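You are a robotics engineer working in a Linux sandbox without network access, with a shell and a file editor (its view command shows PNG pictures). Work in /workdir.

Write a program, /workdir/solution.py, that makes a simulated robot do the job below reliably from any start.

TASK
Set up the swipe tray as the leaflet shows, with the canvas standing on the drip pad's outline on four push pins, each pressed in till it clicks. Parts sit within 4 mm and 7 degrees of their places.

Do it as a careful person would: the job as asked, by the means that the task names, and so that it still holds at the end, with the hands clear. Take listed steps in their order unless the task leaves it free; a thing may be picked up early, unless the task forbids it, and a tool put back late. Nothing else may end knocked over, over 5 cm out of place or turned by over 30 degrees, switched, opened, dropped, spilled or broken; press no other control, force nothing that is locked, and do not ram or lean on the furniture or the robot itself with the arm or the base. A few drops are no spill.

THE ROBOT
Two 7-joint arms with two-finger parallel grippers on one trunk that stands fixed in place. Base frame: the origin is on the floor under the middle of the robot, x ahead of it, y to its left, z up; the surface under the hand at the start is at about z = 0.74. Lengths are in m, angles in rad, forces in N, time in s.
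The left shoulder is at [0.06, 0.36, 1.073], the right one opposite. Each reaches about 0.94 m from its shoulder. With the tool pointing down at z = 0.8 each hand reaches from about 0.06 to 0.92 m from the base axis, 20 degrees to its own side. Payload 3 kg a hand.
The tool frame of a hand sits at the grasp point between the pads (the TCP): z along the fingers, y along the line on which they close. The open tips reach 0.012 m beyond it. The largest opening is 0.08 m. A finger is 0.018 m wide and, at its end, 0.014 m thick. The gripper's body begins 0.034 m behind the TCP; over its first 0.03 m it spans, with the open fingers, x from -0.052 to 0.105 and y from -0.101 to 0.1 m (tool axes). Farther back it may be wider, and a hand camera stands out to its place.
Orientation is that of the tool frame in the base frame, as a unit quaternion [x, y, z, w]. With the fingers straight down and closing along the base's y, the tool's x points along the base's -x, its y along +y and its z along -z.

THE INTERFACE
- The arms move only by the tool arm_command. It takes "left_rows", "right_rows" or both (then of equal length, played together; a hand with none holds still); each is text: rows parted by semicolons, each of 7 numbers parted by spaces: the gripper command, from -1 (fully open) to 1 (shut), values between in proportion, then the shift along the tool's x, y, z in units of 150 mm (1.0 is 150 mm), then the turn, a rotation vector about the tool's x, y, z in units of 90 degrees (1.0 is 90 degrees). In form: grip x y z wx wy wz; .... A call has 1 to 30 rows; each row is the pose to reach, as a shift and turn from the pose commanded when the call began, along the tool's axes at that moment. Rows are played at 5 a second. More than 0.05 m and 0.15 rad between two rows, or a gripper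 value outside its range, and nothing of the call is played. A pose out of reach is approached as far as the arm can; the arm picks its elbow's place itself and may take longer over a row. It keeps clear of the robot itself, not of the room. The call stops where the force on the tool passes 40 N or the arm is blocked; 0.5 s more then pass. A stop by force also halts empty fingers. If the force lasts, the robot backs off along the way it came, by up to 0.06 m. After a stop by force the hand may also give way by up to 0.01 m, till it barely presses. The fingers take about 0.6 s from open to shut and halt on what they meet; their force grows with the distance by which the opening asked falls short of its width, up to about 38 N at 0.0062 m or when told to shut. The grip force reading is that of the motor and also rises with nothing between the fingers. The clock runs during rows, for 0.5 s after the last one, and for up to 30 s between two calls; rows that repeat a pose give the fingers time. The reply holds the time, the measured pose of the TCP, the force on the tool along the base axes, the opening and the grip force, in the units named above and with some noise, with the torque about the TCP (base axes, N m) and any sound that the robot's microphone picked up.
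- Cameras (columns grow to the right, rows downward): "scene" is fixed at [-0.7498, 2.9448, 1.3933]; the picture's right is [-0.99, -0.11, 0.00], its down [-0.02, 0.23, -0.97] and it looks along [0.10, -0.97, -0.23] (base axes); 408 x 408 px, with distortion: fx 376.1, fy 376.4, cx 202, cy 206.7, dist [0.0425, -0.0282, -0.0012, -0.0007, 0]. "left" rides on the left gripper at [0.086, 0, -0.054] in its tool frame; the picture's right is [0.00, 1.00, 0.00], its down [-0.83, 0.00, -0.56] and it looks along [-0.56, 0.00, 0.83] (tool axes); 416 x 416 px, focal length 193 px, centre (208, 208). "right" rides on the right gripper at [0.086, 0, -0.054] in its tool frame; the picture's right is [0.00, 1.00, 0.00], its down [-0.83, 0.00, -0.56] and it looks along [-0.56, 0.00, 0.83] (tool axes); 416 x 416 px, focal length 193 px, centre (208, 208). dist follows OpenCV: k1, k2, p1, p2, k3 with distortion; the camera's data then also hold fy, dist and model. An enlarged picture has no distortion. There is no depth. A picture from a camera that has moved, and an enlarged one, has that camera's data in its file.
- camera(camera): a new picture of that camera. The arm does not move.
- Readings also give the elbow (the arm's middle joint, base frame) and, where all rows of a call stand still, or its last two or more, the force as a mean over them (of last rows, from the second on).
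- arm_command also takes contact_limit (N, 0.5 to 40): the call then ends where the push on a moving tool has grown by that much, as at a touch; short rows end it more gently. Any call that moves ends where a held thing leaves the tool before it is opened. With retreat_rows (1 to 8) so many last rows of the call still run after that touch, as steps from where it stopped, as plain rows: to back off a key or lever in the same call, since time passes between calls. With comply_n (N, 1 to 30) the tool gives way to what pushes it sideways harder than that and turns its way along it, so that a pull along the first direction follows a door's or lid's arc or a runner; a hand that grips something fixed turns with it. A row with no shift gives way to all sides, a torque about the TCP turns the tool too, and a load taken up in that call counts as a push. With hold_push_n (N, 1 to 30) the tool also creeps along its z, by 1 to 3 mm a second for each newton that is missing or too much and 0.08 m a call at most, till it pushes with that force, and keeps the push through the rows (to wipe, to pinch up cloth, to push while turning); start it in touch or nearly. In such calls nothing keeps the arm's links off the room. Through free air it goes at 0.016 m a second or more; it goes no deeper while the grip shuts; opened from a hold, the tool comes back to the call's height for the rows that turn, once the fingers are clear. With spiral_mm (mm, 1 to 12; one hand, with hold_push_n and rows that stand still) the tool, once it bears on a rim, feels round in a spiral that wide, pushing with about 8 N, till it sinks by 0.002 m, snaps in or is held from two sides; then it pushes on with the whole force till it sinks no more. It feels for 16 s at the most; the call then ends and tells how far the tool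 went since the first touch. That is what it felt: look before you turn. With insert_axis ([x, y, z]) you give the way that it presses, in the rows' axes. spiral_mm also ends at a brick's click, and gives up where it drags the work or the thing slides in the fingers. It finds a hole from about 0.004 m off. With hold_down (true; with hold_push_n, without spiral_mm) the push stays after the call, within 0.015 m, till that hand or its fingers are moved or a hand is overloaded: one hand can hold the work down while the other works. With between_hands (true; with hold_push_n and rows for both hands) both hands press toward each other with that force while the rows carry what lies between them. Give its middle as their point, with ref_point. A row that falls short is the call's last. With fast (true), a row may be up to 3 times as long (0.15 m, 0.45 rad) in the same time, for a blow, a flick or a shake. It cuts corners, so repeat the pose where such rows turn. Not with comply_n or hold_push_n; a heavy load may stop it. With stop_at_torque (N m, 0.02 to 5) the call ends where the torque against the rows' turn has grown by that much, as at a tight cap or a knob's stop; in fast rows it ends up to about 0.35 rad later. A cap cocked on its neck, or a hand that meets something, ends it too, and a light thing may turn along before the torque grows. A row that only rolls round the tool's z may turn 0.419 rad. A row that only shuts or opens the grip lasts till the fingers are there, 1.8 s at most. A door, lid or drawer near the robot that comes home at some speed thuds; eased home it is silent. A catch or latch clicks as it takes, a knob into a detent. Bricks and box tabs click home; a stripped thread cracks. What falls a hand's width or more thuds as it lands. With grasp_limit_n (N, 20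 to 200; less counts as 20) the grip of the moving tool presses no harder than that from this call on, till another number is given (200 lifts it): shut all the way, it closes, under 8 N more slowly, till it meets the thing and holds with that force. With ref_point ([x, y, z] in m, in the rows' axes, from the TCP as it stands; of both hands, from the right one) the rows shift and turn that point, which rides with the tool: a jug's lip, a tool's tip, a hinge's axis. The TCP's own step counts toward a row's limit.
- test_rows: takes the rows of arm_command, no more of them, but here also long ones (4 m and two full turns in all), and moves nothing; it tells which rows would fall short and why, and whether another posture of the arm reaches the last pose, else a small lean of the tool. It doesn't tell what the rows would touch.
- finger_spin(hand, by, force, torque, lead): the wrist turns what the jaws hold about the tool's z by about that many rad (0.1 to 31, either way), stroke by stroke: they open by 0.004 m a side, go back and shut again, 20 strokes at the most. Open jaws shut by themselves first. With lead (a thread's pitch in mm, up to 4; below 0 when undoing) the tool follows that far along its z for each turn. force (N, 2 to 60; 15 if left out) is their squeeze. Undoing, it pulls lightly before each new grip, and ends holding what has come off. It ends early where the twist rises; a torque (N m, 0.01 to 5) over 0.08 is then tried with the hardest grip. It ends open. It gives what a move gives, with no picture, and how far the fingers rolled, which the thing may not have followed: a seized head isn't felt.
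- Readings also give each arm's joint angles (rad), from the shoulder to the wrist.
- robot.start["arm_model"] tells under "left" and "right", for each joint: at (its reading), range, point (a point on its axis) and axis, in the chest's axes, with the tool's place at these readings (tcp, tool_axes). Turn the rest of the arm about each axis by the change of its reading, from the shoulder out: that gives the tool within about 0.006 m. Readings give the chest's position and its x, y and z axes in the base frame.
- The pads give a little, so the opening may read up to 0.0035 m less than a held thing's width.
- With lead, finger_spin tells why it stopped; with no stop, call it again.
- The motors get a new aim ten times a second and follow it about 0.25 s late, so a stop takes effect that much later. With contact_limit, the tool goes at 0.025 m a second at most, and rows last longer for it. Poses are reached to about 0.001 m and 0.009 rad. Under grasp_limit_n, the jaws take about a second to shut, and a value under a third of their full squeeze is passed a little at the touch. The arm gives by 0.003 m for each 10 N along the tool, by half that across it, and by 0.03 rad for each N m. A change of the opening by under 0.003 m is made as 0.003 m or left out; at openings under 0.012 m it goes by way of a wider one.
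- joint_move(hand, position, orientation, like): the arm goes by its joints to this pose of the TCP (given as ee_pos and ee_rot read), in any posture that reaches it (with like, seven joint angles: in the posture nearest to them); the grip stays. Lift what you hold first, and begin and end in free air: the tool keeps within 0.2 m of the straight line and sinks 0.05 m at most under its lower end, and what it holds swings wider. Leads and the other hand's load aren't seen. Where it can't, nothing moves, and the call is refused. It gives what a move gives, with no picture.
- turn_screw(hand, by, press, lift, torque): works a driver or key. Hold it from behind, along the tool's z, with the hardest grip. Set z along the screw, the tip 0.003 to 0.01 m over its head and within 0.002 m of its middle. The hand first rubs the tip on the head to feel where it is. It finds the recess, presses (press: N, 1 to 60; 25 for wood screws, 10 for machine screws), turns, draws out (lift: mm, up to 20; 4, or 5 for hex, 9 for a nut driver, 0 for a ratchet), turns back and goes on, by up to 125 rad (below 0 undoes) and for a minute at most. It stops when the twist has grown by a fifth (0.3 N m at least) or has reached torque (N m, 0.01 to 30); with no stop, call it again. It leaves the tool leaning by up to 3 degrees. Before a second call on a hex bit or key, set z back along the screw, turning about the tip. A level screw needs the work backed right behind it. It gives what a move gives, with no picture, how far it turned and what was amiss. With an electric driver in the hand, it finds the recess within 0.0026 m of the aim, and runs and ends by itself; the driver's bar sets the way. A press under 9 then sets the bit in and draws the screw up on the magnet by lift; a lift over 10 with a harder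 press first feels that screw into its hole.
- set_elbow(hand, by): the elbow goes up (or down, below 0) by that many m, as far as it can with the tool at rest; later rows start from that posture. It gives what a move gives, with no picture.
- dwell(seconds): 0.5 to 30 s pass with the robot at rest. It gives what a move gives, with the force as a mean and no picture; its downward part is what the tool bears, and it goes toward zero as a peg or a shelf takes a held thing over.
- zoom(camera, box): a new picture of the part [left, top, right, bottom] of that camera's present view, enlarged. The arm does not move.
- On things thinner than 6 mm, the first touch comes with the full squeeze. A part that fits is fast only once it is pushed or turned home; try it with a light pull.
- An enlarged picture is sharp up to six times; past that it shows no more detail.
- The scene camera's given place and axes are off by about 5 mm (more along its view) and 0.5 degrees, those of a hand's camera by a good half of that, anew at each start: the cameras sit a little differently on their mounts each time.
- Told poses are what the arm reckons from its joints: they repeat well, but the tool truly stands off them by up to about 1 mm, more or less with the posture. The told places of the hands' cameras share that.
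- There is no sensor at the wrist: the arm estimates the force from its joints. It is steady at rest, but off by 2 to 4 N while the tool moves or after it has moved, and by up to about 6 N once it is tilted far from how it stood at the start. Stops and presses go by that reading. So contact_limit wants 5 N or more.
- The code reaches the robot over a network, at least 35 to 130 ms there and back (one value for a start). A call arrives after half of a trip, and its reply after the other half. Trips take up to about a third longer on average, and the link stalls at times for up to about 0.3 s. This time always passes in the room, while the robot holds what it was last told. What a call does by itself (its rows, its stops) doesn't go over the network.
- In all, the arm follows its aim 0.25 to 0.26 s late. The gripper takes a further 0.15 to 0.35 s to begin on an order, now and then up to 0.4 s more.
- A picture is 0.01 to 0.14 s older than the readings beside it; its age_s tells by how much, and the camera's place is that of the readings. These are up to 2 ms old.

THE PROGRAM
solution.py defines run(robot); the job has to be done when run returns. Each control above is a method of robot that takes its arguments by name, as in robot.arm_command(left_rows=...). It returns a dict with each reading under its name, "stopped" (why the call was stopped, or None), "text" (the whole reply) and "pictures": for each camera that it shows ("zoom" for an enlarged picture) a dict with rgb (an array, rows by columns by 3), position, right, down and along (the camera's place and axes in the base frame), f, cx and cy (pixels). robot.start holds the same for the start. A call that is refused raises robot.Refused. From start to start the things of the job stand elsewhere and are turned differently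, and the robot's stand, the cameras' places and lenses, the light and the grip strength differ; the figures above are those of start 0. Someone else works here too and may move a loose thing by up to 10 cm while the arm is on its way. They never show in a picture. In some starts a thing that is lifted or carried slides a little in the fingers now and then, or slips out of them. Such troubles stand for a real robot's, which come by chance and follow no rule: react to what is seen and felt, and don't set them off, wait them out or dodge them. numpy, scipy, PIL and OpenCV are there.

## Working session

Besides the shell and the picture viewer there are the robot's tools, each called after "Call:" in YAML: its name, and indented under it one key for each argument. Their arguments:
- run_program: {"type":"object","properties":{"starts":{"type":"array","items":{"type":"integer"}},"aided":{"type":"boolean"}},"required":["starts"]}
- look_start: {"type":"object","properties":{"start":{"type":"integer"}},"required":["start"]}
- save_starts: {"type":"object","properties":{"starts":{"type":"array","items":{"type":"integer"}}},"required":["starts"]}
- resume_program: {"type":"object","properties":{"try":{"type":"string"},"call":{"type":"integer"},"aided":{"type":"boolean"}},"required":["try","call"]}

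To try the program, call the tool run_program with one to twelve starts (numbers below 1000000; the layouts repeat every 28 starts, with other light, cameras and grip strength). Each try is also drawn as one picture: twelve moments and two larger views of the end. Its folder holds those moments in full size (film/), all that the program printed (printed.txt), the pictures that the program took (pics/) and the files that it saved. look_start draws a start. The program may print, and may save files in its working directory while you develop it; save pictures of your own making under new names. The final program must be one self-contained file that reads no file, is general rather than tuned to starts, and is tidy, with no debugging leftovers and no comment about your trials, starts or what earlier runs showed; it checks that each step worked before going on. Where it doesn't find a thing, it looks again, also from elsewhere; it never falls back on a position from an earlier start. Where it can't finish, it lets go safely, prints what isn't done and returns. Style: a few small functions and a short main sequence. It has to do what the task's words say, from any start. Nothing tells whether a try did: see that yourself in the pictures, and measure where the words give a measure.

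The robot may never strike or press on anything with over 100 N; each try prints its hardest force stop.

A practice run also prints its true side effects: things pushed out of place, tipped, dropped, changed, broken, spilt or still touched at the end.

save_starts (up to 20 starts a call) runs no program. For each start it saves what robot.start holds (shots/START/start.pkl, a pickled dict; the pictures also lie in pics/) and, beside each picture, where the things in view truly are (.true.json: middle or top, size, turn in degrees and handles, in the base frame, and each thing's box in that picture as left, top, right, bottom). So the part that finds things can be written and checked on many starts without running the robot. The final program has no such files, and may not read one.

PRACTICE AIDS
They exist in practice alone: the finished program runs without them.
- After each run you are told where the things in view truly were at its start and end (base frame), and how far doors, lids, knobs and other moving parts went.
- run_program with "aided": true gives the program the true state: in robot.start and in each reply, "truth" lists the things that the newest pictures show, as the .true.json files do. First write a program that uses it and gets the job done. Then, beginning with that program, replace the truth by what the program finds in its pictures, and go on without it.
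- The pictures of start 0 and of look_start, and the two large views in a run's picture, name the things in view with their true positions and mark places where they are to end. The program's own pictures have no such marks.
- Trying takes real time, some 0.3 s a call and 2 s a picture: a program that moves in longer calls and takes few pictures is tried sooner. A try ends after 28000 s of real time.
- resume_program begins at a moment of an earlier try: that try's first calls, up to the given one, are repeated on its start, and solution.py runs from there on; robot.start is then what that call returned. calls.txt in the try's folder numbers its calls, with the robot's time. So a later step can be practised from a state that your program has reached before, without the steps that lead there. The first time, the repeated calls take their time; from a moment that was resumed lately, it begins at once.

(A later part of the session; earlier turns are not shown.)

```bash
cd /workdir; cat dev/p1_core.py dev/p2_shapes.py dev/p3_sight.py
```

```text
"""Set up the swipe tray: pins into the canvas, canvas onto the pad, pots, card and stylus."""
import functools
import itertools

import cv2
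import numpy as np
from scipy import ndimage, optimize, spatial
from scipy.spatial.transform import Rotation

X, Y, Z = np.eye(3)
DOWN = np.diag([-1.0, 1.0, -1.0])


# ---------------------------------------------------------------- geometry

class Trouble(Exception):
    """A step went otherwise than planned."""


def unit(v):
    v = np.asarray(v, float)
    return v / np.maximum(np.linalg.norm(v, axis=-1, keepdims=True), 1e-12)


def turn(axis, degrees):
    return Rotation.from_rotvec(unit(axis) * np.radians(degrees)).as_matrix()


def angle(a, b):
    return np.degrees(np.arccos(np.clip(unit(a) @ unit(b), -1, 1)))


def pose(position=(0, 0, 0), axes=np.eye(3)):
    matrix = np.eye(4)
    matrix[:3, :3], matrix[:3, 3] = axes, position
    return matrix


def twist(values):
    """The pose given by a shift and a rotation vector."""
    return pose(values[:3], Rotation.from_rotvec(values[3:6]).as_matrix())


def untwist(frame):
    return np.r_[frame[:3, 3], Rotation.from_matrix(frame[:3, :3]).as_rotvec()]


def inverse(frame):
    return pose(-frame[:3, :3].T @ frame[:3, 3], frame[:3, :3].T)


def apply(frame, points):
    return np.asarray(points, float) @ frame[:3, :3].T + frame[:3, 3]


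def shifted(frame, shift):
    return pose(frame[:3, 3] + shift, frame[:3, :3])


def heading(frame):
    return np.degrees(np.arctan2(frame[1, 0], frame[0, 0]))


def between(start, end, step=0.04, degrees=7.5):
    """Poses along the straight way from start (left out) to end."""
    way = untwist(inverse(start) @ end)
    count = max(np.linalg.norm(way[:3]) / step, np.degrees(np.linalg.norm(way[3:])) / degrees, 1)
    return [start @ twist(way * part) for part in np.linspace(0, 1, int(np.ceil(count)) + 1)[1:]]


def mm(*values):
    return np.array(values, float) / 1000


def aligning(source, target):
    """The least rotation that takes one direction to another."""
    return Rotation.align_vectors([target], [source])[0].as_matrix()


def grid(*ranges):
    return np.stack(np.meshgrid(*ranges, indexing="ij"), -1).reshape(-1, len(ranges))


def spaced(low, high, step):
    return np.linspace(low, high, int(np.ceil((high - low) / step - 1e-6)) + 1)


# ---------------------------------------------------------------- shapes (given in mm)

class Block:
    """A box, by its extent along x, y and z."""

    def __init__(self, *spans):
        self.low, self.high = mm(*spans).T

    def holds(self, points):
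        return np.all((points > self.low) & (points < self.high), -1)

    def surface(self, step):
        sides = [spaced(low, high, step) for low, high in zip(self.low, self.high)]
        return np.concatenate([grid(*sides[:k], sides[k][[0, -1]], *sides[k + 1:]) for k in range(3)])

    def curves(self, eye):
        ends = list(zip(self.low, self.high))
        lines = [grid(*ends[:k], spaced(*ends[k], 0.004)[1:-1], *ends[k + 1:]) for k in range(3)]
        return np.concatenate(lines), np.repeat(np.eye(3), [len(line) for line in lines], 0)


class Ridge(Block):
    """A box that narrows along x to a ridge at x = 0."""

    def surface(self, step):
        points = super().surface(step)
        points[:, 0] *= 1 - points[:, 2] / self.high[2]
        return points


class Lathe:
    """A solid of revolution about z, by heights and radii."""

    def __init__(self, *profile, at=(0, 0)):
        self.heights, self.radii = mm(*profile).T
        self.at = mm(*at, 0)

    def holds(self, points):
        points = points - self.at
        return np.hypot(points[..., 0], points[..., 1]) < np.interp(points[..., 2], self.heights, self.radii, -1, -1)

    def surface(self, step):
        corners = np.c_[np.r_[0, self.radii, 0], np.r_[self.heights[0], self.heights, self.heights[-1]]]
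        profile = np.concatenate([a + np.outer(spaced(0, 1, step / (np.linalg.norm(b - a) + 1e-9)), b - a)
                                  for a, b in zip(corners, corners[1:])])
        return self.at + np.concatenate([ring(r, h, int(6.3 * r / step) + 3)[0] for r, h in profile])

    def curves(self, eye):
        """The rims, and the lines along which the flanks turn away from the eye."""
        eye = eye - self.at
        found = [ring(r, h, int(2600 * r)) for r, h in zip(self.radii, self.heights)]
        for h, rise, r, flare in zip(self.heights, np.diff(self.heights), self.radii, np.diff(self.radii)):
            cosine = (r + flare / rise * (eye[2] - h)) / np.hypot(eye[0], eye[1])
            parts = spaced(0, 1, 0.002 / np.hypot(rise, flare))[1:-1, None]
            for sign in (-1, 1) if abs(cosine) < 1 else ():
                bearing = np.arctan2(eye[1], eye[0]) + sign * np.arccos(cosine)
                out = np.array([np.cos(bearing), np.sin(bearing), 0])
                line = flare * out + rise * Z
                found.append((r * out + h * Z + parts * line, unit(line) + 0 * parts))
        points, tangents = map(np.concatenate, zip(*found))
        return points + self.at, tangents


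def ring(radius, height, count, at=(0, 0)):
    """Points on a level circle with their tangents, clockwise from above."""
    bearing = np.linspace(0, 2 * np.pi, count, endpoint=False)
    out = np.c_[np.cos(bearing), np.sin(bearing), 0 * bearing]
    return radius * out + [*at, height], np.cross(out, Z)


def polygon(corners, step=0.008):
    """Points along a closed line with their tangents."""
    corners = np.asarray(corners, float)
    sides = [(a + np.outer(spaced(0, 1, step / np.linalg.norm(b - a))[1:-1], b - a), unit(b - a))
             for a, b in zip(corners, np.roll(corners, -1, 0))]
    return np.concatenate([p for p, _ in sides]), np.concatenate([t + 0 * p for p, t in sides])


def rectangle(xs, ys, height, step=0.008):
    return polygon(mm(*[(xs[i], ys[j], height) for i, j in ((0, 0), (0, 1), (1, 1), (1, 0))]), step)


def joined(*curves):
    return tuple(map(np.concatenate, zip(*curves)))


def skin_of(solids, step):
    return np.concatenate([solid.surface(step) for solid in solids])


def hand_blocks(opening):
    """The gripper in its tool frame: the fingers first, then the body with its cameras."""
    fingers = []
    for inner, outer, wide, zs in ((0, 15, 9, (-8, 11.3)), (5, 21, 10, (-17, -8)), (10, 26.5, 11, (-37, -17))):
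        inner, outer = inner + 500 * opening + 0.01, outer + 500 * opening
        fingers += [Block((-wide, wide), ys, zs) for ys in ((inner, outer), (-outer, -inner))]
    body = [Block((-21, 21), (-104, 104), (-115, -36)), Block((-52, -28), (-17, 17), (-86, -48)),
            Block((20, 80), (-6, 6), (-102, -70)), Block((76, 99), (-14, 14), (-86, -52)),
            Block((99, 111), (-14, 14), (-82, -63)), Lathe((-265, 50), (-110, 46))]
    return fingers, body


# ---------------------------------------------------------------- pictures

class View:
    """A picture with its camera, and a mask of what the hand leaves free."""

    def __init__(self, picture, mount, balance=1):
        self.rgb = np.asarray(picture["rgb"] * balance, np.float32)
        axes = np.column_stack([picture[name] for name in ("right", "down", "along")])
        self.told = pose(picture["position"], Rotation.from_matrix(axes).as_matrix())
        self.frame = self.told @ mount
        self.focal = picture["f"]
        self.centre = np.array([picture["cx"], picture["cy"]]) - 0.5
        self.free = np.ones(self.rgb.shape[:2], np.uint8)
        self.blurred = {}

    @property
    def eye(self):
        return self.frame[:3, 3]

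    def pixels(self, points):
        local = (np.asarray(points) - self.eye) @ self.frame[:3, :3]
        return self.centre + self.focal * local[..., :2] / np.maximum(local[..., 2:], 0.002)

    def hide(self, points):
        """Mask the convex outline of these points."""
        cv2.fillConvexPoly(self.free, cv2.convexHull(np.round(self.pixels(points)).astype(np.int32)), 0)
        self.blurred = {}

    def hide_hand(self, tool, opening):
        fingers, body = hand_blocks(opening)
        for block in fingers + body[:1]:
            self.hide(apply(tool, block.surface(1)))

    def colours(self, points, blur=0):
        """The colours seen at points in the room; NaN where they are hidden or outside."""
        blur = round(2 * blur) / 2
        if blur not in self.blurred:
            image = cv2.GaussianBlur(self.rgb, (0, 0), blur) if blur else self.rgb
            self.blurred[blur] = np.where(self.free[..., None], image, np.float32(np.nan))
        flat = self.pixels(points).reshape(-1, 2).astype(np.float32)
        padded = np.resize(flat, (len(flat) // 2048 + 1, 2048, 2))
        found = cv2.remap(self.blurred[blur], padded, None, cv2.INTER_LINEAR, borderValue=(np.nan,) * 4)
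        return found.reshape(-1, 3)[:len(flat)].reshape(np.shape(points))


def share(first, second, floor=25):
    return (first - second) / (first + second + floor)


def green(rgb):
    r, g, b = np.moveaxis(rgb, -1, 0)
    return np.clip(5 * np.minimum(share(g, r) - 0.03, 1.5 * share(g, b)), 0, 1)


def red(rgb):
    r, g, b = np.moveaxis(rgb, -1, 0)
    return np.clip(6 * (share(r, g) - 0.2), 0, 1) * np.clip(3 - 8 * share(g, b), 0, 1)


def purple(rgb):
    r, g, b = np.moveaxis(rgb, -1, 0)
    return np.clip(10 * np.minimum(share(b, g), 2 * share(r, g)), 0, 1)


def painted(paint):
    """A feature: how much a colour is like this paint, in light or in shade."""
    def likeness(rgb):
        shade = np.clip(rgb @ paint / np.dot(paint, paint), 0.6, 1.3)[..., None] * paint
        return np.exp(-np.sum((rgb - shade) ** 2, -1) / np.sum(shade ** 2, -1) / (0.03 + np.std(paint) / np.mean(paint) / 3) ** 2)
    return likeness


def wooden(rgb):
    return 6 * share(rgb[..., 0], rgb[..., 2])


def bluish(rgb):
    return -wooden(rgb)


def bright(rgb):
    return np.log(rgb.mean(-1) + 10)


def dark(rgb):
    return -bright(rgb)


def edge_of(feature):
    """A cue: the feature is stronger inside an edge than outside."""
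    return lambda inner, middle, outer: feature(inner) - feature(outer)


def line_of(feature):
    """A cue: the feature is stronger on a line than on both its sides."""
    return lambda inner, middle, outer: feature(middle) - np.maximum(feature(inner), feature(outer))


def any_edge(inner, middle, outer):
    return 4 * np.linalg.norm(share(inner, outer), axis=-1)


class Model:
    """What a thing looks like: solids whose outline shows by a cue, and marks that show by their own."""

    def __init__(self, solids, cue=None, marks=()):
        self.solids, self.cue, self.marks = solids, cue, marks
        self.skin, coarse = (skin_of(solids, step) for step in (0.002, 0.005))
        self.hull = coarse[spatial.ConvexHull(coarse).vertices]
        self.radius = np.linalg.norm(self.hull, axis=1).max()

    def outline(self, eye):
        """The points of the silhouette with their outward normals, and those of the creases within it."""
        points, tangents = joined(*[solid.curves(eye) for solid in self.solids])
        rays = unit(points - eye)
        normals = unit(np.cross(tangents, rays))
        depths = 2 * self.radius * np.linspace(-1, 1, 41) ** 3
        along = points[:, None] + depths[:, None] * rays[:, None]
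        outer, inner = (np.any([solid.holds(along + side * normals[:, None]) for solid in self.solids], 0)
                        for side in (0.0003, -0.0003))
        border = outer.any(1) != inner.any(1)
        crease = ~border & ~(outer & inner)[:, depths < -0.0005].any(1)
        normals = np.where(inner.any(1)[:, None], normals, -normals)
        return (points[border], normals[border]), (points[crease], normals[crease])

    def edges(self, frame, view, fine=False):
        """For each cue the points to look at, their normals across the line of sight, and its width."""
        eye = apply(inverse(frame), view.eye)
        found = []
        if self.cue:
            border, creases = self.outline(eye)
            found = [(*joined(border, creases), any_edge, 0) if fine else (*border, self.cue, 0)]
        for (points, tangents), cue, width in self.marks if eye[2] > 0 or not self.cue else ():
            found.append((points, unit(np.cross(tangents, points - eye)), cue, width))
        return [(apply(frame, points), normals @ frame[:3, :3].T, cue, width)
                for points, normals, cue, width in found if len(points)]


def trace(view, points, normals, cue, width, reach):
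    """How far along each normal the cue is strongest, and how strong it is there (NaN where hidden)."""
    pixel = np.linalg.norm(points.mean(0) - view.eye) / view.focal
    step = max(reach / 16, pixel / 4)
    gap = int(np.ceil(max(width, 1.3 * pixel, reach / 8) / step))
    count = max(int(reach / step), 3)
    offsets = step * np.arange(-count - gap, count + gap + 1)
    colours = view.colours(points[:, None] + offsets[:, None] * normals[:, None])
    colours = ndimage.convolve1d(colours, np.ones(gap | 1) / (gap | 1), axis=1, mode="nearest")
    response = cue(colours[:, :-2 * gap], colours[:, gap:-gap], colours[:, 2 * gap:])
    hidden = np.isnan(response[:, count - 1:count + 2]).any(1)
    response, offsets = np.nan_to_num(response), offsets[gap:-gap]
    best = (response / (response.max(1, keepdims=True) + 0.3) * (1 - 0.4 * (offsets / reach) ** 2)).argmax(1)
    strength = response[np.arange(len(best)), best]
    near = np.abs(np.arange(len(offsets)) - best[:, None]) <= gap
    weights = near * np.maximum(response - 0.6 * strength[:, None], 0) + 1e-9
    return weights @ offsets / weights.sum(1), np.where(hidden, np.nan, strength)


def observe(model, frame, view, reach):
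    """The model's edges in a view: points, normals, how far off they show and how clearly."""
    found = []
    for points, normals, cue, width in model.edges(frame, view, fine=reach < 0.0012):
        offsets, strength = trace(view, points, normals, cue, width, reach)
        seen = ~np.isnan(strength)
        found.append((points[seen], normals[seen], offsets[seen], np.clip(5 * strength[seen] - 0.25, 0, 1)))
    return joined(*found)


def levers(points, normals, frame):
    """How far points move along their normals for a small shift and turn of a frame that carries them."""
    return np.c_[normals, np.cross(points - frame[:3, 3], normals)]


def nudged(frame, change):
    return pose(frame[:3, 3] + change[:3], twist(change)[:3, :3] @ frame[:3, :3])


def robust_solve(rows, offsets, weights, scale, stiffness):
    change = np.zeros(rows.shape[1])
    for spread in scale * np.array([2, 1, 0.7, 0.5, 0.4]):
        trust = weights / (1 + ((offsets - rows @ change) / spread) ** 2) ** 2
        change = np.linalg.solve(rows.T @ (rows * trust[:, None]) + np.diag(stiffness), rows.T @ (trust * offsets))
    return change


FREE = np.array([1, 1, 1, 1e-4, 1e-4, 1e-4]) * 0.02
LEVEL = FREE + [0, 0, 0, 1e6, 1e6, 0]
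FLAT = LEVEL + [0, 0, 1e6, 0, 0, 0]
COARSE, FINE = (4, 3, 2, 1.5), (1.1, 1, 0.7)


def fit(model, frame, views, reaches, stiffness=FREE):
    """Move a model onto its edges in the views; gives its frame and the share of its edges that agree.

    Each view may slip a little against the others, as the arm's told poses do."""
    slips = np.zeros((len(views), 3))
    for reach in mm(*reaches):
        found = []
        for own, slip, view in zip(np.eye(len(views)), slips, views):
            points, normals, offsets, weights = observe(model, shifted(frame, slip), view, reach)
            found.append((np.c_[levers(points, normals, frame), np.kron(own, normals)], offsets, weights))
        rows, offsets, weights = joined(*found)
        change = robust_solve(rows, offsets, weights, reach / 2, np.r_[stiffness, np.full(slips.size, 10)])
        frame, slips = nudged(frame, change), slips + change[6:].reshape(-1, 3)
    agree = weights * np.exp(-((offsets - rows @ change) / (0.4 * reach)) ** 2)
    return frame, agree.sum() / max(len(agree), 30)


def scores(model, frame, shifts, views, slack):
    """How well the model's edges show within slack of their places, for each shift of its frame."""
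    total, count = 0, 1e-9
    for view in views:
        pixel = np.linalg.norm(frame[:3, 3] - view.eye) / view.focal
        for points, normals, cue, width in model.edges(frame, view, fine=slack < 0.0012):
            pick = slice(None, None, int(len(points) * slack / 0.12) + 1)
            spots, across = points[pick] + shifts[:, None], max(width, slack, pixel) * normals[pick]
            response = cue(*view.colours(np.array([spots - across, spots, spots + across]), 0.4 * slack / pixel))
            total = total + np.nansum(np.sqrt(np.clip(response, 0, 1)), 1)
            count = count + np.sum(np.where(np.isnan(response), 0.3, 1), 1)
    return total / count + np.zeros(len(shifts))


def search(model, frames, shifts, views, slack):
    """Each frame at its best shift, the best of them first."""
    tables = [scores(model, frame, shifts, views, slack) for frame in frames]
    order = np.argsort([-table.max() for table in tables])
    return [shifted(frames[k], shifts[tables[k].argmax()]) for k in order]


def cube(step, count, depth=None):
    """Shifts on a lattice of step mm, count steps to each side."""
    depth = count if depth is None else depth
    return grid(*[np.arange(-n, n + 1) * step / 1000 for n in (count, count, depth)])


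def turned(frame, yaws):
    return [pose(frame[:3, 3], turn(Z, yaw) @ frame[:3, :3]) for yaw in yaws]


def best_of(fits):
    return max(fits, key=lambda found: found[1])


def polish(model, frame, views, stiffness=FREE):
    """A fine fit that also tries the near neighbours of a frame, since edges that lie close are easily mistaken."""
    best = fit(model, frame, views, FINE, stiffness)
    loose = np.diag(stiffness < 1)[3:][stiffness[3:] < 1] * 0.002 / model.radius
    shifts = cube(1.2, 3, 3 * (stiffness[2] < 1))
    for _ in range(3):
        frames = [nudged(best[0], change) for change in (np.zeros(6), *loose, *-loose)]
        starts = search(model, frames, shifts, views, 0.001)[:3]
        rival = best_of(fit(model, start, views, FINE, stiffness) for start in starts)
        if rival[1] < best[1] + 0.01:
            break
        best = rival
    return best


def locate(model, frames, shifts, views, stiffness=FREE):
    """The best fit from these frames and shifts, and its agreement."""
    starts = search(model, frames, shifts, views, 0.003)[:6]
    fits = sorted((fit(model, start, views, COARSE + FINE, stiffness) for start in starts), key=lambda found: -found[1])
    return best_of(polish(model, frame, views, stiffness) for frame, _ in fits[:2])
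```

```bash
cd /workdir; cat dev/p4_arm.py dev/p4b_ground.py dev/p5_things.py
```

```text
# ---------------------------------------------------------------- the arms

class Chain:
    """The kinematics of one arm, for many postures at once."""

    def __init__(self, model, chest):
        self.zero = np.array(model["at"])
        self.low, self.high = np.array(model["range"]).T
        self.low[3] = 0.55
        self.points = np.array(model["point"]) + chest
        self.axes = unit(model["axis"])
        axes = Rotation.from_matrix(np.array(model["tool_axes"]).T).as_matrix()
        self.tool = pose(np.array(model["tcp"]) + chest, axes)

    def forward(self, postures):
        """The tool's poses, and a point on each joint's axis with that axis."""
        frame = np.tile(np.eye(4), (len(postures), 1, 1))
        points, axes = [], []
        for point, axis, by in zip(self.points, self.axes, (postures - self.zero).T):
            points.append(frame[:, :3, :3] @ point + frame[:, :3, 3])
            axes.append(frame[:, :3, :3] @ axis)
            cross = np.cross(np.eye(3), axis)
            joint = np.tile(np.eye(4), (len(postures), 1, 1))
            joint[:, :3, :3] += np.sin(by)[:, None, None] * cross + (1 - np.cos(by))[:, None, None] * (cross @ cross)
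            joint[:, :3, 3] = point - joint[:, :3, :3] @ point
            frame = frame @ joint
        return frame @ self.tool, np.stack(points, 1), np.stack(axes, 1)

    def solve(self, goals, seeds, steps=40):
        """Postures for the goal poses, found from the seeds, and whether each reaches its goal."""
        postures = np.array(seeds, float)
        middle, half = (self.low + self.high) / 2, (self.high - self.low) / 2
        for left in range(steps, -1, -1):
            tools, points, axes = self.forward(postures)
            spin = Rotation.from_matrix(goals[..., :3, :3] @ tools[:, :3, :3].transpose(0, 2, 1)).as_rotvec()
            error = np.concatenate([goals[..., :3, 3] - tools[:, :3, 3], 0.3 * spin], 1)
            if not left:
                return postures, np.linalg.norm(error, axis=1) < 0.001
            jacobian = np.concatenate([np.cross(axes, tools[:, None, :3, 3] - points), 0.3 * axes], 2)
            ease = -0.25 * ((postures - middle) / half) ** 7 * (left > 3)
            error -= np.einsum("nji,nj->ni", jacobian, ease)
            weights = np.linalg.solve(jacobian.transpose(0, 2, 1) @ jacobian + 2e-4 * np.eye(6), error[..., None])
            change = (jacobian @ weights)[..., 0] + ease
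            change /= np.maximum(1, np.abs(change).max(1, keepdims=True) / 0.35)
            postures = np.clip(postures + change, self.low + 0.08, self.high - 0.08)


class Arm:
    """One arm with its gripper and camera, moved in base coordinates."""

    def __init__(self, robot, side):
        self.robot, self.side, self.sign = robot, side, 1 if side == "left" else -1
        self.chain = Chain(robot.start["arm_model"][side], np.array(robot.start["chest position"]))
        self.mount, self.balance = np.eye(4), 1
        self.opening = 0.08
        self.held = self.hold = None
        self.clicked = False
        self.read(robot.start)
        self.camera = inverse(self.tool) @ View(robot.start["pictures"][side], self.mount).told

    def read(self, reply):
        self.clicked |= "snap" in reply["text"] or "click" in reply["text"]
        axes = Rotation.from_quat(reply[self.side + "_ee_rot"]).as_matrix()
        self.tool = pose(reply[self.side + "_ee_pos"], axes)
        self.width = reply[self.side + "_grip_width"]
        self.force = np.array(reply[self.side + "_wrist_force"])
        self.posture = np.array(reply[self.side + "_joint angles"])
        if self.held:
            self.held.frame = self.tool @ self.hold
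        return reply["stopped"]

    def rows(self, poses, openings=None):
        openings = [self.opening] * len(poses) if openings is None else openings
        scale = np.repeat([0.15, np.pi / 2], 3)
        rows = [[1 - opening / 0.04, *(untwist(inverse(self.tool) @ frame) / scale)]
                for frame, opening in zip(poses, openings)]
        return "; ".join(" ".join(f"{value:.5f}" for value in row) for row in rows)

    def play(self, poses, openings=None, **options):
        """Run through the poses; tells why the arm was stopped, if it was."""
        openings = [self.opening] * len(poses) if openings is None else openings
        for first in range(0, len(poses), 30):
            part = slice(first, first + 30)
            rows = self.rows(poses[part], openings[part])
            self.opening = openings[part][-1]
            stopped = self.read(self.robot.arm_command(**{self.side + "_rows": rows}, **options))
            if stopped:
                return stopped
        return None

    def move(self, goal, step=0.04, **options):
        return self.play(between(self.tool, goal, step), **options)

    def grip(self, opening, **options):
        self.play([self.tool], [opening], **options)
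        return self.width

    def take(self, thing, frame):
        """Note that a thing rides in the fingers, now at that frame."""
        self.held, self.hold, thing.frame = thing, inverse(self.tool) @ frame, frame

    def swing(self, goal, posture):
        quaternion = Rotation.from_matrix(goal[:3, :3]).as_quat()
        return self.read(self.robot.joint_move(hand=self.side, position=goal[:3, 3].tolist(),
                                               orientation=quaternion.tolist(), like=posture.tolist()))

    def view(self, picture):
        view = View(picture, self.mount, self.balance)
        view.hide_hand(self.tool, self.width)
        return view

    def look(self):
        return self.view(self.robot.camera(camera=self.side)["pictures"][self.side])

    def zoom(self, point, radius):
        """An enlarged picture of a ball round a point."""
        local = apply(inverse(self.tool @ self.camera @ self.mount), point)
        depth = max(local[2], 0.02)
        half = int(np.clip(193 * radius * np.linalg.norm(local) / depth ** 2, 35, 208))
        u, v = np.clip(208 + 193 * local[:2] / depth, half, 416 - half).astype(int).tolist()
        reply = self.robot.zoom(camera=self.side, box=[u - half, v - half, u + half, v + half])
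        return self.view(reply["pictures"]["zoom"])

    def aimed(self, point, distance, yaw, lean):
        """The tool's pose that sees a point clear of the fingers, the line of sight leaning by lean."""
        axes = turn(Z, yaw) @ turn(Y, 17 - lean) @ DOWN
        sight = turn(Z, yaw) @ turn(Y, -lean) @ -Z
        return pose(point - distance * sight - axes @ self.camera[:3, 3], axes)

    def postures(self, goals, ground):
        """The easiest posture for each goal and its cost, which is endless where there is none."""
        seeds = np.array([self.posture] + [[0, 0, 0, 2, 0, 1, roll] for roll in (-2.6, -0.8, 1)])
        found, reached = self.chain.solve(np.repeat(goals, len(seeds), 0), np.tile(seeds, (len(goals), 1)))
        strain = (2 * found - self.chain.low - self.chain.high) / (self.chain.high - self.chain.low)
        costs = 2 * (strain ** 12).sum(1) + 0.3 * (found[:, [2, 4]] ** 2).sum(1) ** 0.5
        costs += 0.1 * np.linalg.norm(found - self.posture, axis=1)
        costs = np.where(reached & ground.clears(self.links(found), 8, 0.008), costs, np.inf).reshape(len(goals), -1)
        return found.reshape(len(goals), -1, 7)[np.arange(len(goals)), costs.argmin(1)], costs.min(1)

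    def links(self, postures):
        """Points round the forearm and the wrist."""
        joints = self.chain.forward(postures)[1]
        centres = np.linspace(joints[:, 3], joints[:, 4], 6, axis=1)
        ball = 0.07 * unit(grid(*[(-1, 0, 1)] * 3))
        return (centres[:, :, None] + ball).reshape(len(postures), -1, 3)

    def go(self, goals, ground, efforts=0):
        """Travel to the handiest of the goals."""
        postures, costs = self.postures(np.array(goals), ground)
        costs = costs + efforts
        if not np.isfinite(costs.min()):
            raise Trouble(f"the {self.side} arm does not reach that far")
        self.travel(goals[costs.argmin()], postures[costs.argmin()], ground)

    def travel(self, goal, posture, ground):
        """Go to the goal over the top of all things: up, across by the joints, and down."""
        load = apply(self.hold, self.held.model.hull) if self.held else np.zeros((0, 3))
        points = np.concatenate([*hand_points(round(self.width, 2)), load])
        for level in min(goal[2, 3], self.tool[2, 3]) + mm(0, 40, 80, 130, 190, 260, 340):
            ends = np.array([shifted(end, max(level - end[2, 3], 0) * Z) for end in (self.tool, goal)])
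            postures, reached = self.chain.solve(ends, [self.posture, posture])
            way = np.linspace(*postures, 40)
            swept = np.concatenate([carried(self.chain.forward(way)[0], points), self.links(way)], 1)
            if reached.all() and ground.clears(swept, 16, 0.016).all():
                break
        else:
            raise Trouble(f"the {self.side} arm finds no free way")
        self.reach(ends[0])
        try:
            self.swing(ends[1], postures[1])
        except self.robot.Refused:
            self.reach(ends[1])
        self.reach(goal)

    def misses(self, goal, metres, radians):
        off = untwist(inverse(self.tool) @ goal)
        return np.linalg.norm(off[:3]) > metres or np.linalg.norm(off[3:]) > radians

    def reach(self, goal, **options):
        """Move straight to the goal, which has to be reached."""
        for _ in range(2):
            if self.misses(goal, 0.002, 0.015) and self.move(goal, **options):
                break
        if self.misses(goal, 0.003, 0.04):
            raise Trouble(f"the {self.side} hand was held up")


# ---------------------------------------------------------------- room to move

@functools.cache
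def hand_points(opening):
    fingers, body = hand_blocks(opening)
    return skin_of(fingers, 0.004), skin_of(body, 0.01)


def carried(frames, points):
    return points @ frames[:, :3, :3].transpose(0, 2, 1) + frames[:, None, :3, 3]


def opening_for(width, margin):
    return np.minimum(width + (1.5 * margin + 4) / 1000, 0.08)


class Ground:
    """A map of the height of all things, in cells of 1 mm, widened by several margins (mm)."""
    CORNER, SIZE = np.array([0.0, -1.0]), np.array([1300, 2000])

    def __init__(self, things, table):
        heights = np.full(self.SIZE, table, np.float32)
        for thing in things:
            points = apply(thing.frame, thing.model.skin).astype(np.float32)
            np.maximum.at(heights, self.cells(points), points[:, 2])
        self.layers = {}
        for margin in range(1, 17):
            shape = cv2.MORPH_RECT if margin % 2 else cv2.MORPH_CROSS
            heights = cv2.dilate(heights, cv2.getStructuringElement(shape, (3, 3)))
            if margin in (2, 4, 8, 16):
                self.layers[margin] = heights

    def cells(self, points):
        cells = np.clip(((points[..., :2] - self.CORNER) * 1000).astype(int), 0, self.SIZE - 1)
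        return cells[..., 0], cells[..., 1]

    def height(self, points, margin=2):
        return self.layers[margin][self.cells(points)]

    def clears(self, points, margin, above):
        return (points[..., 2] > self.height(points, margin) + above).all(-1)

    def room(self, tools, widths):
        """For each pose of a hand round a thing that wide: the margin left to its fingers, 0 if none."""
        fingers, body = hand_points(0)
        sides = np.sign(fingers[:, 1:2]) / 2
        room = np.zeros(len(tools), int)
        for trying in np.array_split(np.arange(len(tools)), len(tools) // 500 + 1):
            for margin in (2, 4, 8):
                spread = opening_for(widths[trying], margin)[:, None] * tools[trying, :3, 1]
                trying = trying[self.clears(carried(tools[trying], fingers) + sides * spread[:, None], margin, 0.0015)]
                trying = trying[self.clears(carried(tools[trying], body), 2 * margin, margin / 500)]
                room[trying] = margin
        return room


# ---------------------------------------------------------------- the things of the job
# The board's frame has its origin in the middle of the pad's outline, with the wells toward +x.

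TABLE, BOARD_TOP, TRAY_FLOOR = -12.8, -3.8, -0.8
PAINTS = {"white": (200, 200, 200), "copper": (168, 95, 51), "teal": (20, 90, 114),
          "navy": (48, 55, 80), "umber": (60, 42, 29), "yellow": (195, 172, 18)}
WELLS = {colour: (143.5, 150 - 60 * k) for k, colour in enumerate(PAINTS)}
SLOT, TUBE = (0, 158), (0, -158)
CARD_HOLDER, STYLUS_HOLDER = (190, -265), (188, -361)
SOCKETS = [(168, y) for y in (234, 281, 328, 375)]
HOLES = [(x, y) for x in (-86.5, 86.5) for y in (-61, 61)]

OUTLINE = (rectangle((-81.1, 81.1), (-107.1, 107.1), 0), line_of(dark), 0.0022)
PAD = Model([Block((-90, 90), (-130, 130), (-1, 0))], marks=[OUTLINE])
BOARD = Model(
    [Block((-107, 223), (-410, 410), (TABLE, BOARD_TOP)), Block((-97, 183), (-190, 190), (BOARD_TOP, TRAY_FLOOR)),
     Block((-92, 92), (-130, 130), (TRAY_FLOOR, 0)),
     *[Block((x - 2, x + 2), (-190, 190), (0, 12)) for x in (-95, 181)],
     *[Block((-97, 183), (y - 2, y + 2), (0, 12)) for y in (-188, 188)],
     Block((-40, 40), (152.5, 163.5), (0, 22)), Lathe((0, 10), (45, 10), at=TUBE),
     Block((181, 197), (-292, -238), (BOARD_TOP, 12)), Lathe((BOARD_TOP, 10), (41, 10), at=STYLUS_HOLDER),
     *[Lathe((0, 24.3), (14, 24.3), at=well) for well in WELLS.values()],
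     *[Lathe((BOARD_TOP, 12.7), (9, 12.7), at=socket) for socket in SOCKETS]],
    marks=[OUTLINE, (rectangle((-92.5, 92.5), (-130, 130), 0), edge_of(bluish), 0),
           (rectangle((-107, 223), (-410, 410), BOARD_TOP, 0.016), edge_of(wooden), 0),
           (joined(*[ring(0.0229, 0.014, 16, mm(*well)) for well in WELLS.values()]), line_of(bright), 0.002)])
LEAFLET = Model([Ridge((-152, 42), (-212, 212), (0, 266))], marks=[
    (polygon(mm((-147, -210, 0), (-147, 210, 0), (0, 210, 265), (0, -210, 265)), 0.016), edge_of(bright), 0)])
LIMITS = Model([Block((-400, 400), (y - 2, y + 2), (699, 700)) for y in (-780, 900)])


class Part(Model):
    """A model of something to be handled.

    It rests on a level floor at its tilts, the handiest first, or stands at its perches on the board.
    Its loose grasps only serve to get it out of a tight place."""

    def __init__(self, solids, cue, marks=(), *, tint, tilts, grasps, loose=(), perches=(), round=True, squeeze=200):
        super().__init__(solids, cue, marks)
        self.tint, self.tilts, self.perches, self.round, self.squeeze = tint, tilts, perches, round, squeeze
        self.hover = max(0.05, self.radius) * Z
        self.attitudes = np.concatenate([self.resting(tilt, 20 if self.radius < 0.04 else 10) for tilt in tilts])
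        self.spins = np.array(turned(np.eye(4), range(0, 360, 15) if round else [0]))
        self.grasps, self.widths, self.efforts = map(np.array, zip(*[self.centred(*grasp) for grasp in [*grasps, *loose]]))
        self.firm = np.arange(len(self.grasps)) < len(grasps)

    def resting(self, tilt, step):
        """The part's frames at rest on the origin with that tilt, in every direction."""
        axes = turn(Y, tilt)
        frame = pose(-np.min(self.skin @ axes[2]) * Z, axes)
        return np.array(turned(frame, [0] if self.round and tilt % 180 == 0 else range(0, 360, step)))

    def centred(self, tool, effort):
        """A grasp set midway on what lies between its pads, with the width of that."""
        x, y, z = apply(inverse(tool), self.skin).T
        y = y[(np.abs(x) < 0.009) & (np.abs(y) < 0.04) & (z > -0.008) & (z < 0.011)]
        return tool @ pose((y.min() + y.max()) / 2 * Y), np.ptp(y), effort


class Thing:
    """Something on the table, by its model and its frame."""

    def __init__(self, name, model, frame):
        self.name, self.model, self.frame = name, model, frame

    @property
    def place(self):
        return self.frame[:3, 3]

    @property
    def tilt(self):
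        return angle(self.frame[:3, 2], Z)


def grasps_at(points, pitches, backs, rolls=(0,), yaw=0, effort=0):
    """Tool poses on points of a part with their effort: pitched, rolled, and drawn back by some mm."""
    return [(pose(mm(*point), turn(Z, yaw) @ turn(Y, pitch) @ DOWN @ turn(Z, roll)) @ pose(mm(0, 0, -back)),
             effort + (back / 12) ** 2 + (back / 11) ** 6)
            for point, pitch, back, roll in itertools.product(points, pitches, backs, rolls)]


def along_z(*heights):
    return [(0, 0, height) for height in heights]


SIDEWAYS = (-120, -105, -90, -75, -60, 60, 75, 90, 105, 120)
PIN_HEAD = ((-11.5, 12.35), (-9.65, 12.35), (-6, 6), (3.5, 6), (7.4, 11.05), (10.35, 11.05), (11.5, 0.2))
PIN = Part([Lathe(*PIN_HEAD), Lathe((-21.5, 0.1), (-18, 1.1), (-11, 1.1))], edge_of(green), tint=green,
           tilts=(41, 94, 180), perches=[pose(mm(*socket, 20.5)) for socket in SOCKETS],
           grasps=grasps_at(along_z(8.9), (0, -5, 5, *range(10, 131, 10), *range(-130, 0, 10)), (0, 6.5))
           + grasps_at(along_z(-10.5), range(90, 271, 10), (4, 7.5), effort=0.5),
           loose=grasps_at(along_z(0, -8, 8), SIDEWAYS, (7, 10.3, 14.2), range(-75, 91, 15)))
CARD = Part([Block((-3.5, 3.5), (-34.3, 34.3), (22.5, 37.6)), Block((-0.8, 0.8), (-35, 35), (-37.3, 23))],
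            edge_of(red), tint=red, tilts=(88,), perches=[pose(mm(*CARD_HOLDER, 34))], round=False,
            grasps=grasps_at([(0, y, 30) for y in (0, -20, 20)], (0, *range(-45, 46, 10)), (0,), (0, 180), yaw=90)
            + grasps_at(along_z(30), (*range(30, 91, 10), *range(-90, -29, 10)), (10, 11), (0, 180), effort=5))
STYLUS = Part([Lathe((-65, 1), (-50, 4.35), (47.7, 4.35), (54.2, 1.4), (57, 1.4), (58, 3), (61, 4), (64, 2.6), (65, 0.2))],
              edge_of(purple), tint=purple, tilts=(90,), perches=[pose(mm(*STYLUS_HOLDER, 61.2))],
              grasps=grasps_at(along_z(35, 15), (0, *range(-85, 90, 10)), (0, 9.5)))


def pot_model(paint):
    tint = painted(np.float32(paint))

    def cue(inner, middle, outer):
        return np.maximum(tint(inner) - tint(outer), 0.3 * any_edge(inner, middle, outer))

    return Part([Lathe((-22.5, 17.7), (18, 23.2), (18.1, 25), (22.4, 25), (22.5, 22.2))], cue, tint=tint,
                tilts=(0, 80, 180), squeeze=20, grasps=grasps_at(along_z(20), range(0, 360, 10), (0, 5)),
                loose=grasps_at(along_z(0), SIDEWAYS, (5,), (0, 90)))


POTS = {f"{colour} pot": pot_model(paint) for colour, paint in PAINTS.items()}


@functools.cache
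def canvas_model(pinned):
    """The canvas with pins in these holes. Its z axis points out of its back, its x axis along its length."""
    solids = [*[Block((-101.5, 101.5), ys, (-8.5, 8.5)) for ys in ((-76, -50), (50, 76))],
              *[Block(xs, (-76, 76), (-8.5, 8.5)) for xs in ((-101.5, -75.5), (75.5, 101.5))],
              Block((-101, 101), (-75.5, 75.5), (-8.4, -6.5)),
              *[Lathe(*np.add(PIN_HEAD, (20, 0)), at=hole) for hole in pinned]]
    marks = [(rectangle((-96.5, 96.5), (-71, 71), 8.5), edge_of(wooden), 0),
             (rectangle((-75.5, 75.5), (-50, 50), 8.5, 0.004), edge_of(bluish), 0),
             *[(ring(0.005, 0.0085, 12, mm(*hole)), line_of(dark), 0.001) for hole in HOLES if hole not in pinned]]
    grasps = grasps_at(grid((-88.5, 88.5), (0, -20, 20), (0,)), (0,), (8,), (0, 180), yaw=90, effort=0.3)
    grasps += grasps_at(grid((0, -40, 40), (-63, 63), (0,)), (0,), (8,), (0, 180))
    return Part(solids, any_edge, marks, tint=lambda rgb: 1 - np.abs(wooden(rgb)), round=False, grasps=grasps,
                tilts=(0, 180) if len(pinned) == len(HOLES) else (0,))


def fingertips():
    """The edges of the two open finger pads that the hand's own camera sees."""
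    edges = [((8.8, 41.5, 10.25), (8.8, 47.5, 10.25), Z), ((8.8, 49.4, -3), (8.8, 49.4, 8), Y),
             ((-8.8, 41.5, -4.8), (-8.8, 46.5, -4.8), -Z), ((-8.8, 40.1, -3.5), (-8.8, 40.1, 0.5), -Y)]
    lines = [(np.linspace(mm(*start), mm(*end), 6) * mirror, np.tile(np.cross(out * mirror, X), (6, 1)))
             for start, end, out in edges for mirror in ([1, 1, 1], [1, -1, 1])]
    return Model([Block((-9, 9), (-50, 50), (-5, 10))], marks=[(joined(*lines), edge_of(dark), 0)])


FINGERTIPS = fingertips()


def solve_mount(pad, views, tool, fingers):
    """The true place of a camera on its mount, the pad's frame and the misfit, from views of the pad and the fingers."""
    mount = np.eye(4)
    for reach in mm(12, 8, 5, 3, 2, 1.5):
        found = []
        for view in views + [fingers]:
            view.frame = view.told @ mount
            if view is fingers:
                points, normals, offsets, weights = observe(FINGERTIPS, tool, view, min(reach, 0.008))
                moves, weights = np.zeros((len(points), 6)), 400 * weights
            else:
                points, normals, offsets, weights = observe(PAD, pad, view, reach)
                moves = levers(points, normals, pad)
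            turns = levers(points, normals, view.frame) @ np.kron(np.eye(2), view.frame[:3, :3])
            found.append((np.c_[-turns, moves], offsets, weights))
        rows, offsets, weights = joined(*found)
        change = robust_solve(rows, offsets, weights, max(reach, 0.003), np.r_[FREE, LEVEL])
        mount, pad = mount @ twist(change[:6]), nudged(pad, change[6:])
    return mount, pad, np.sqrt(np.average((offsets - rows @ change) ** 2, weights=weights + 1e-9))
```

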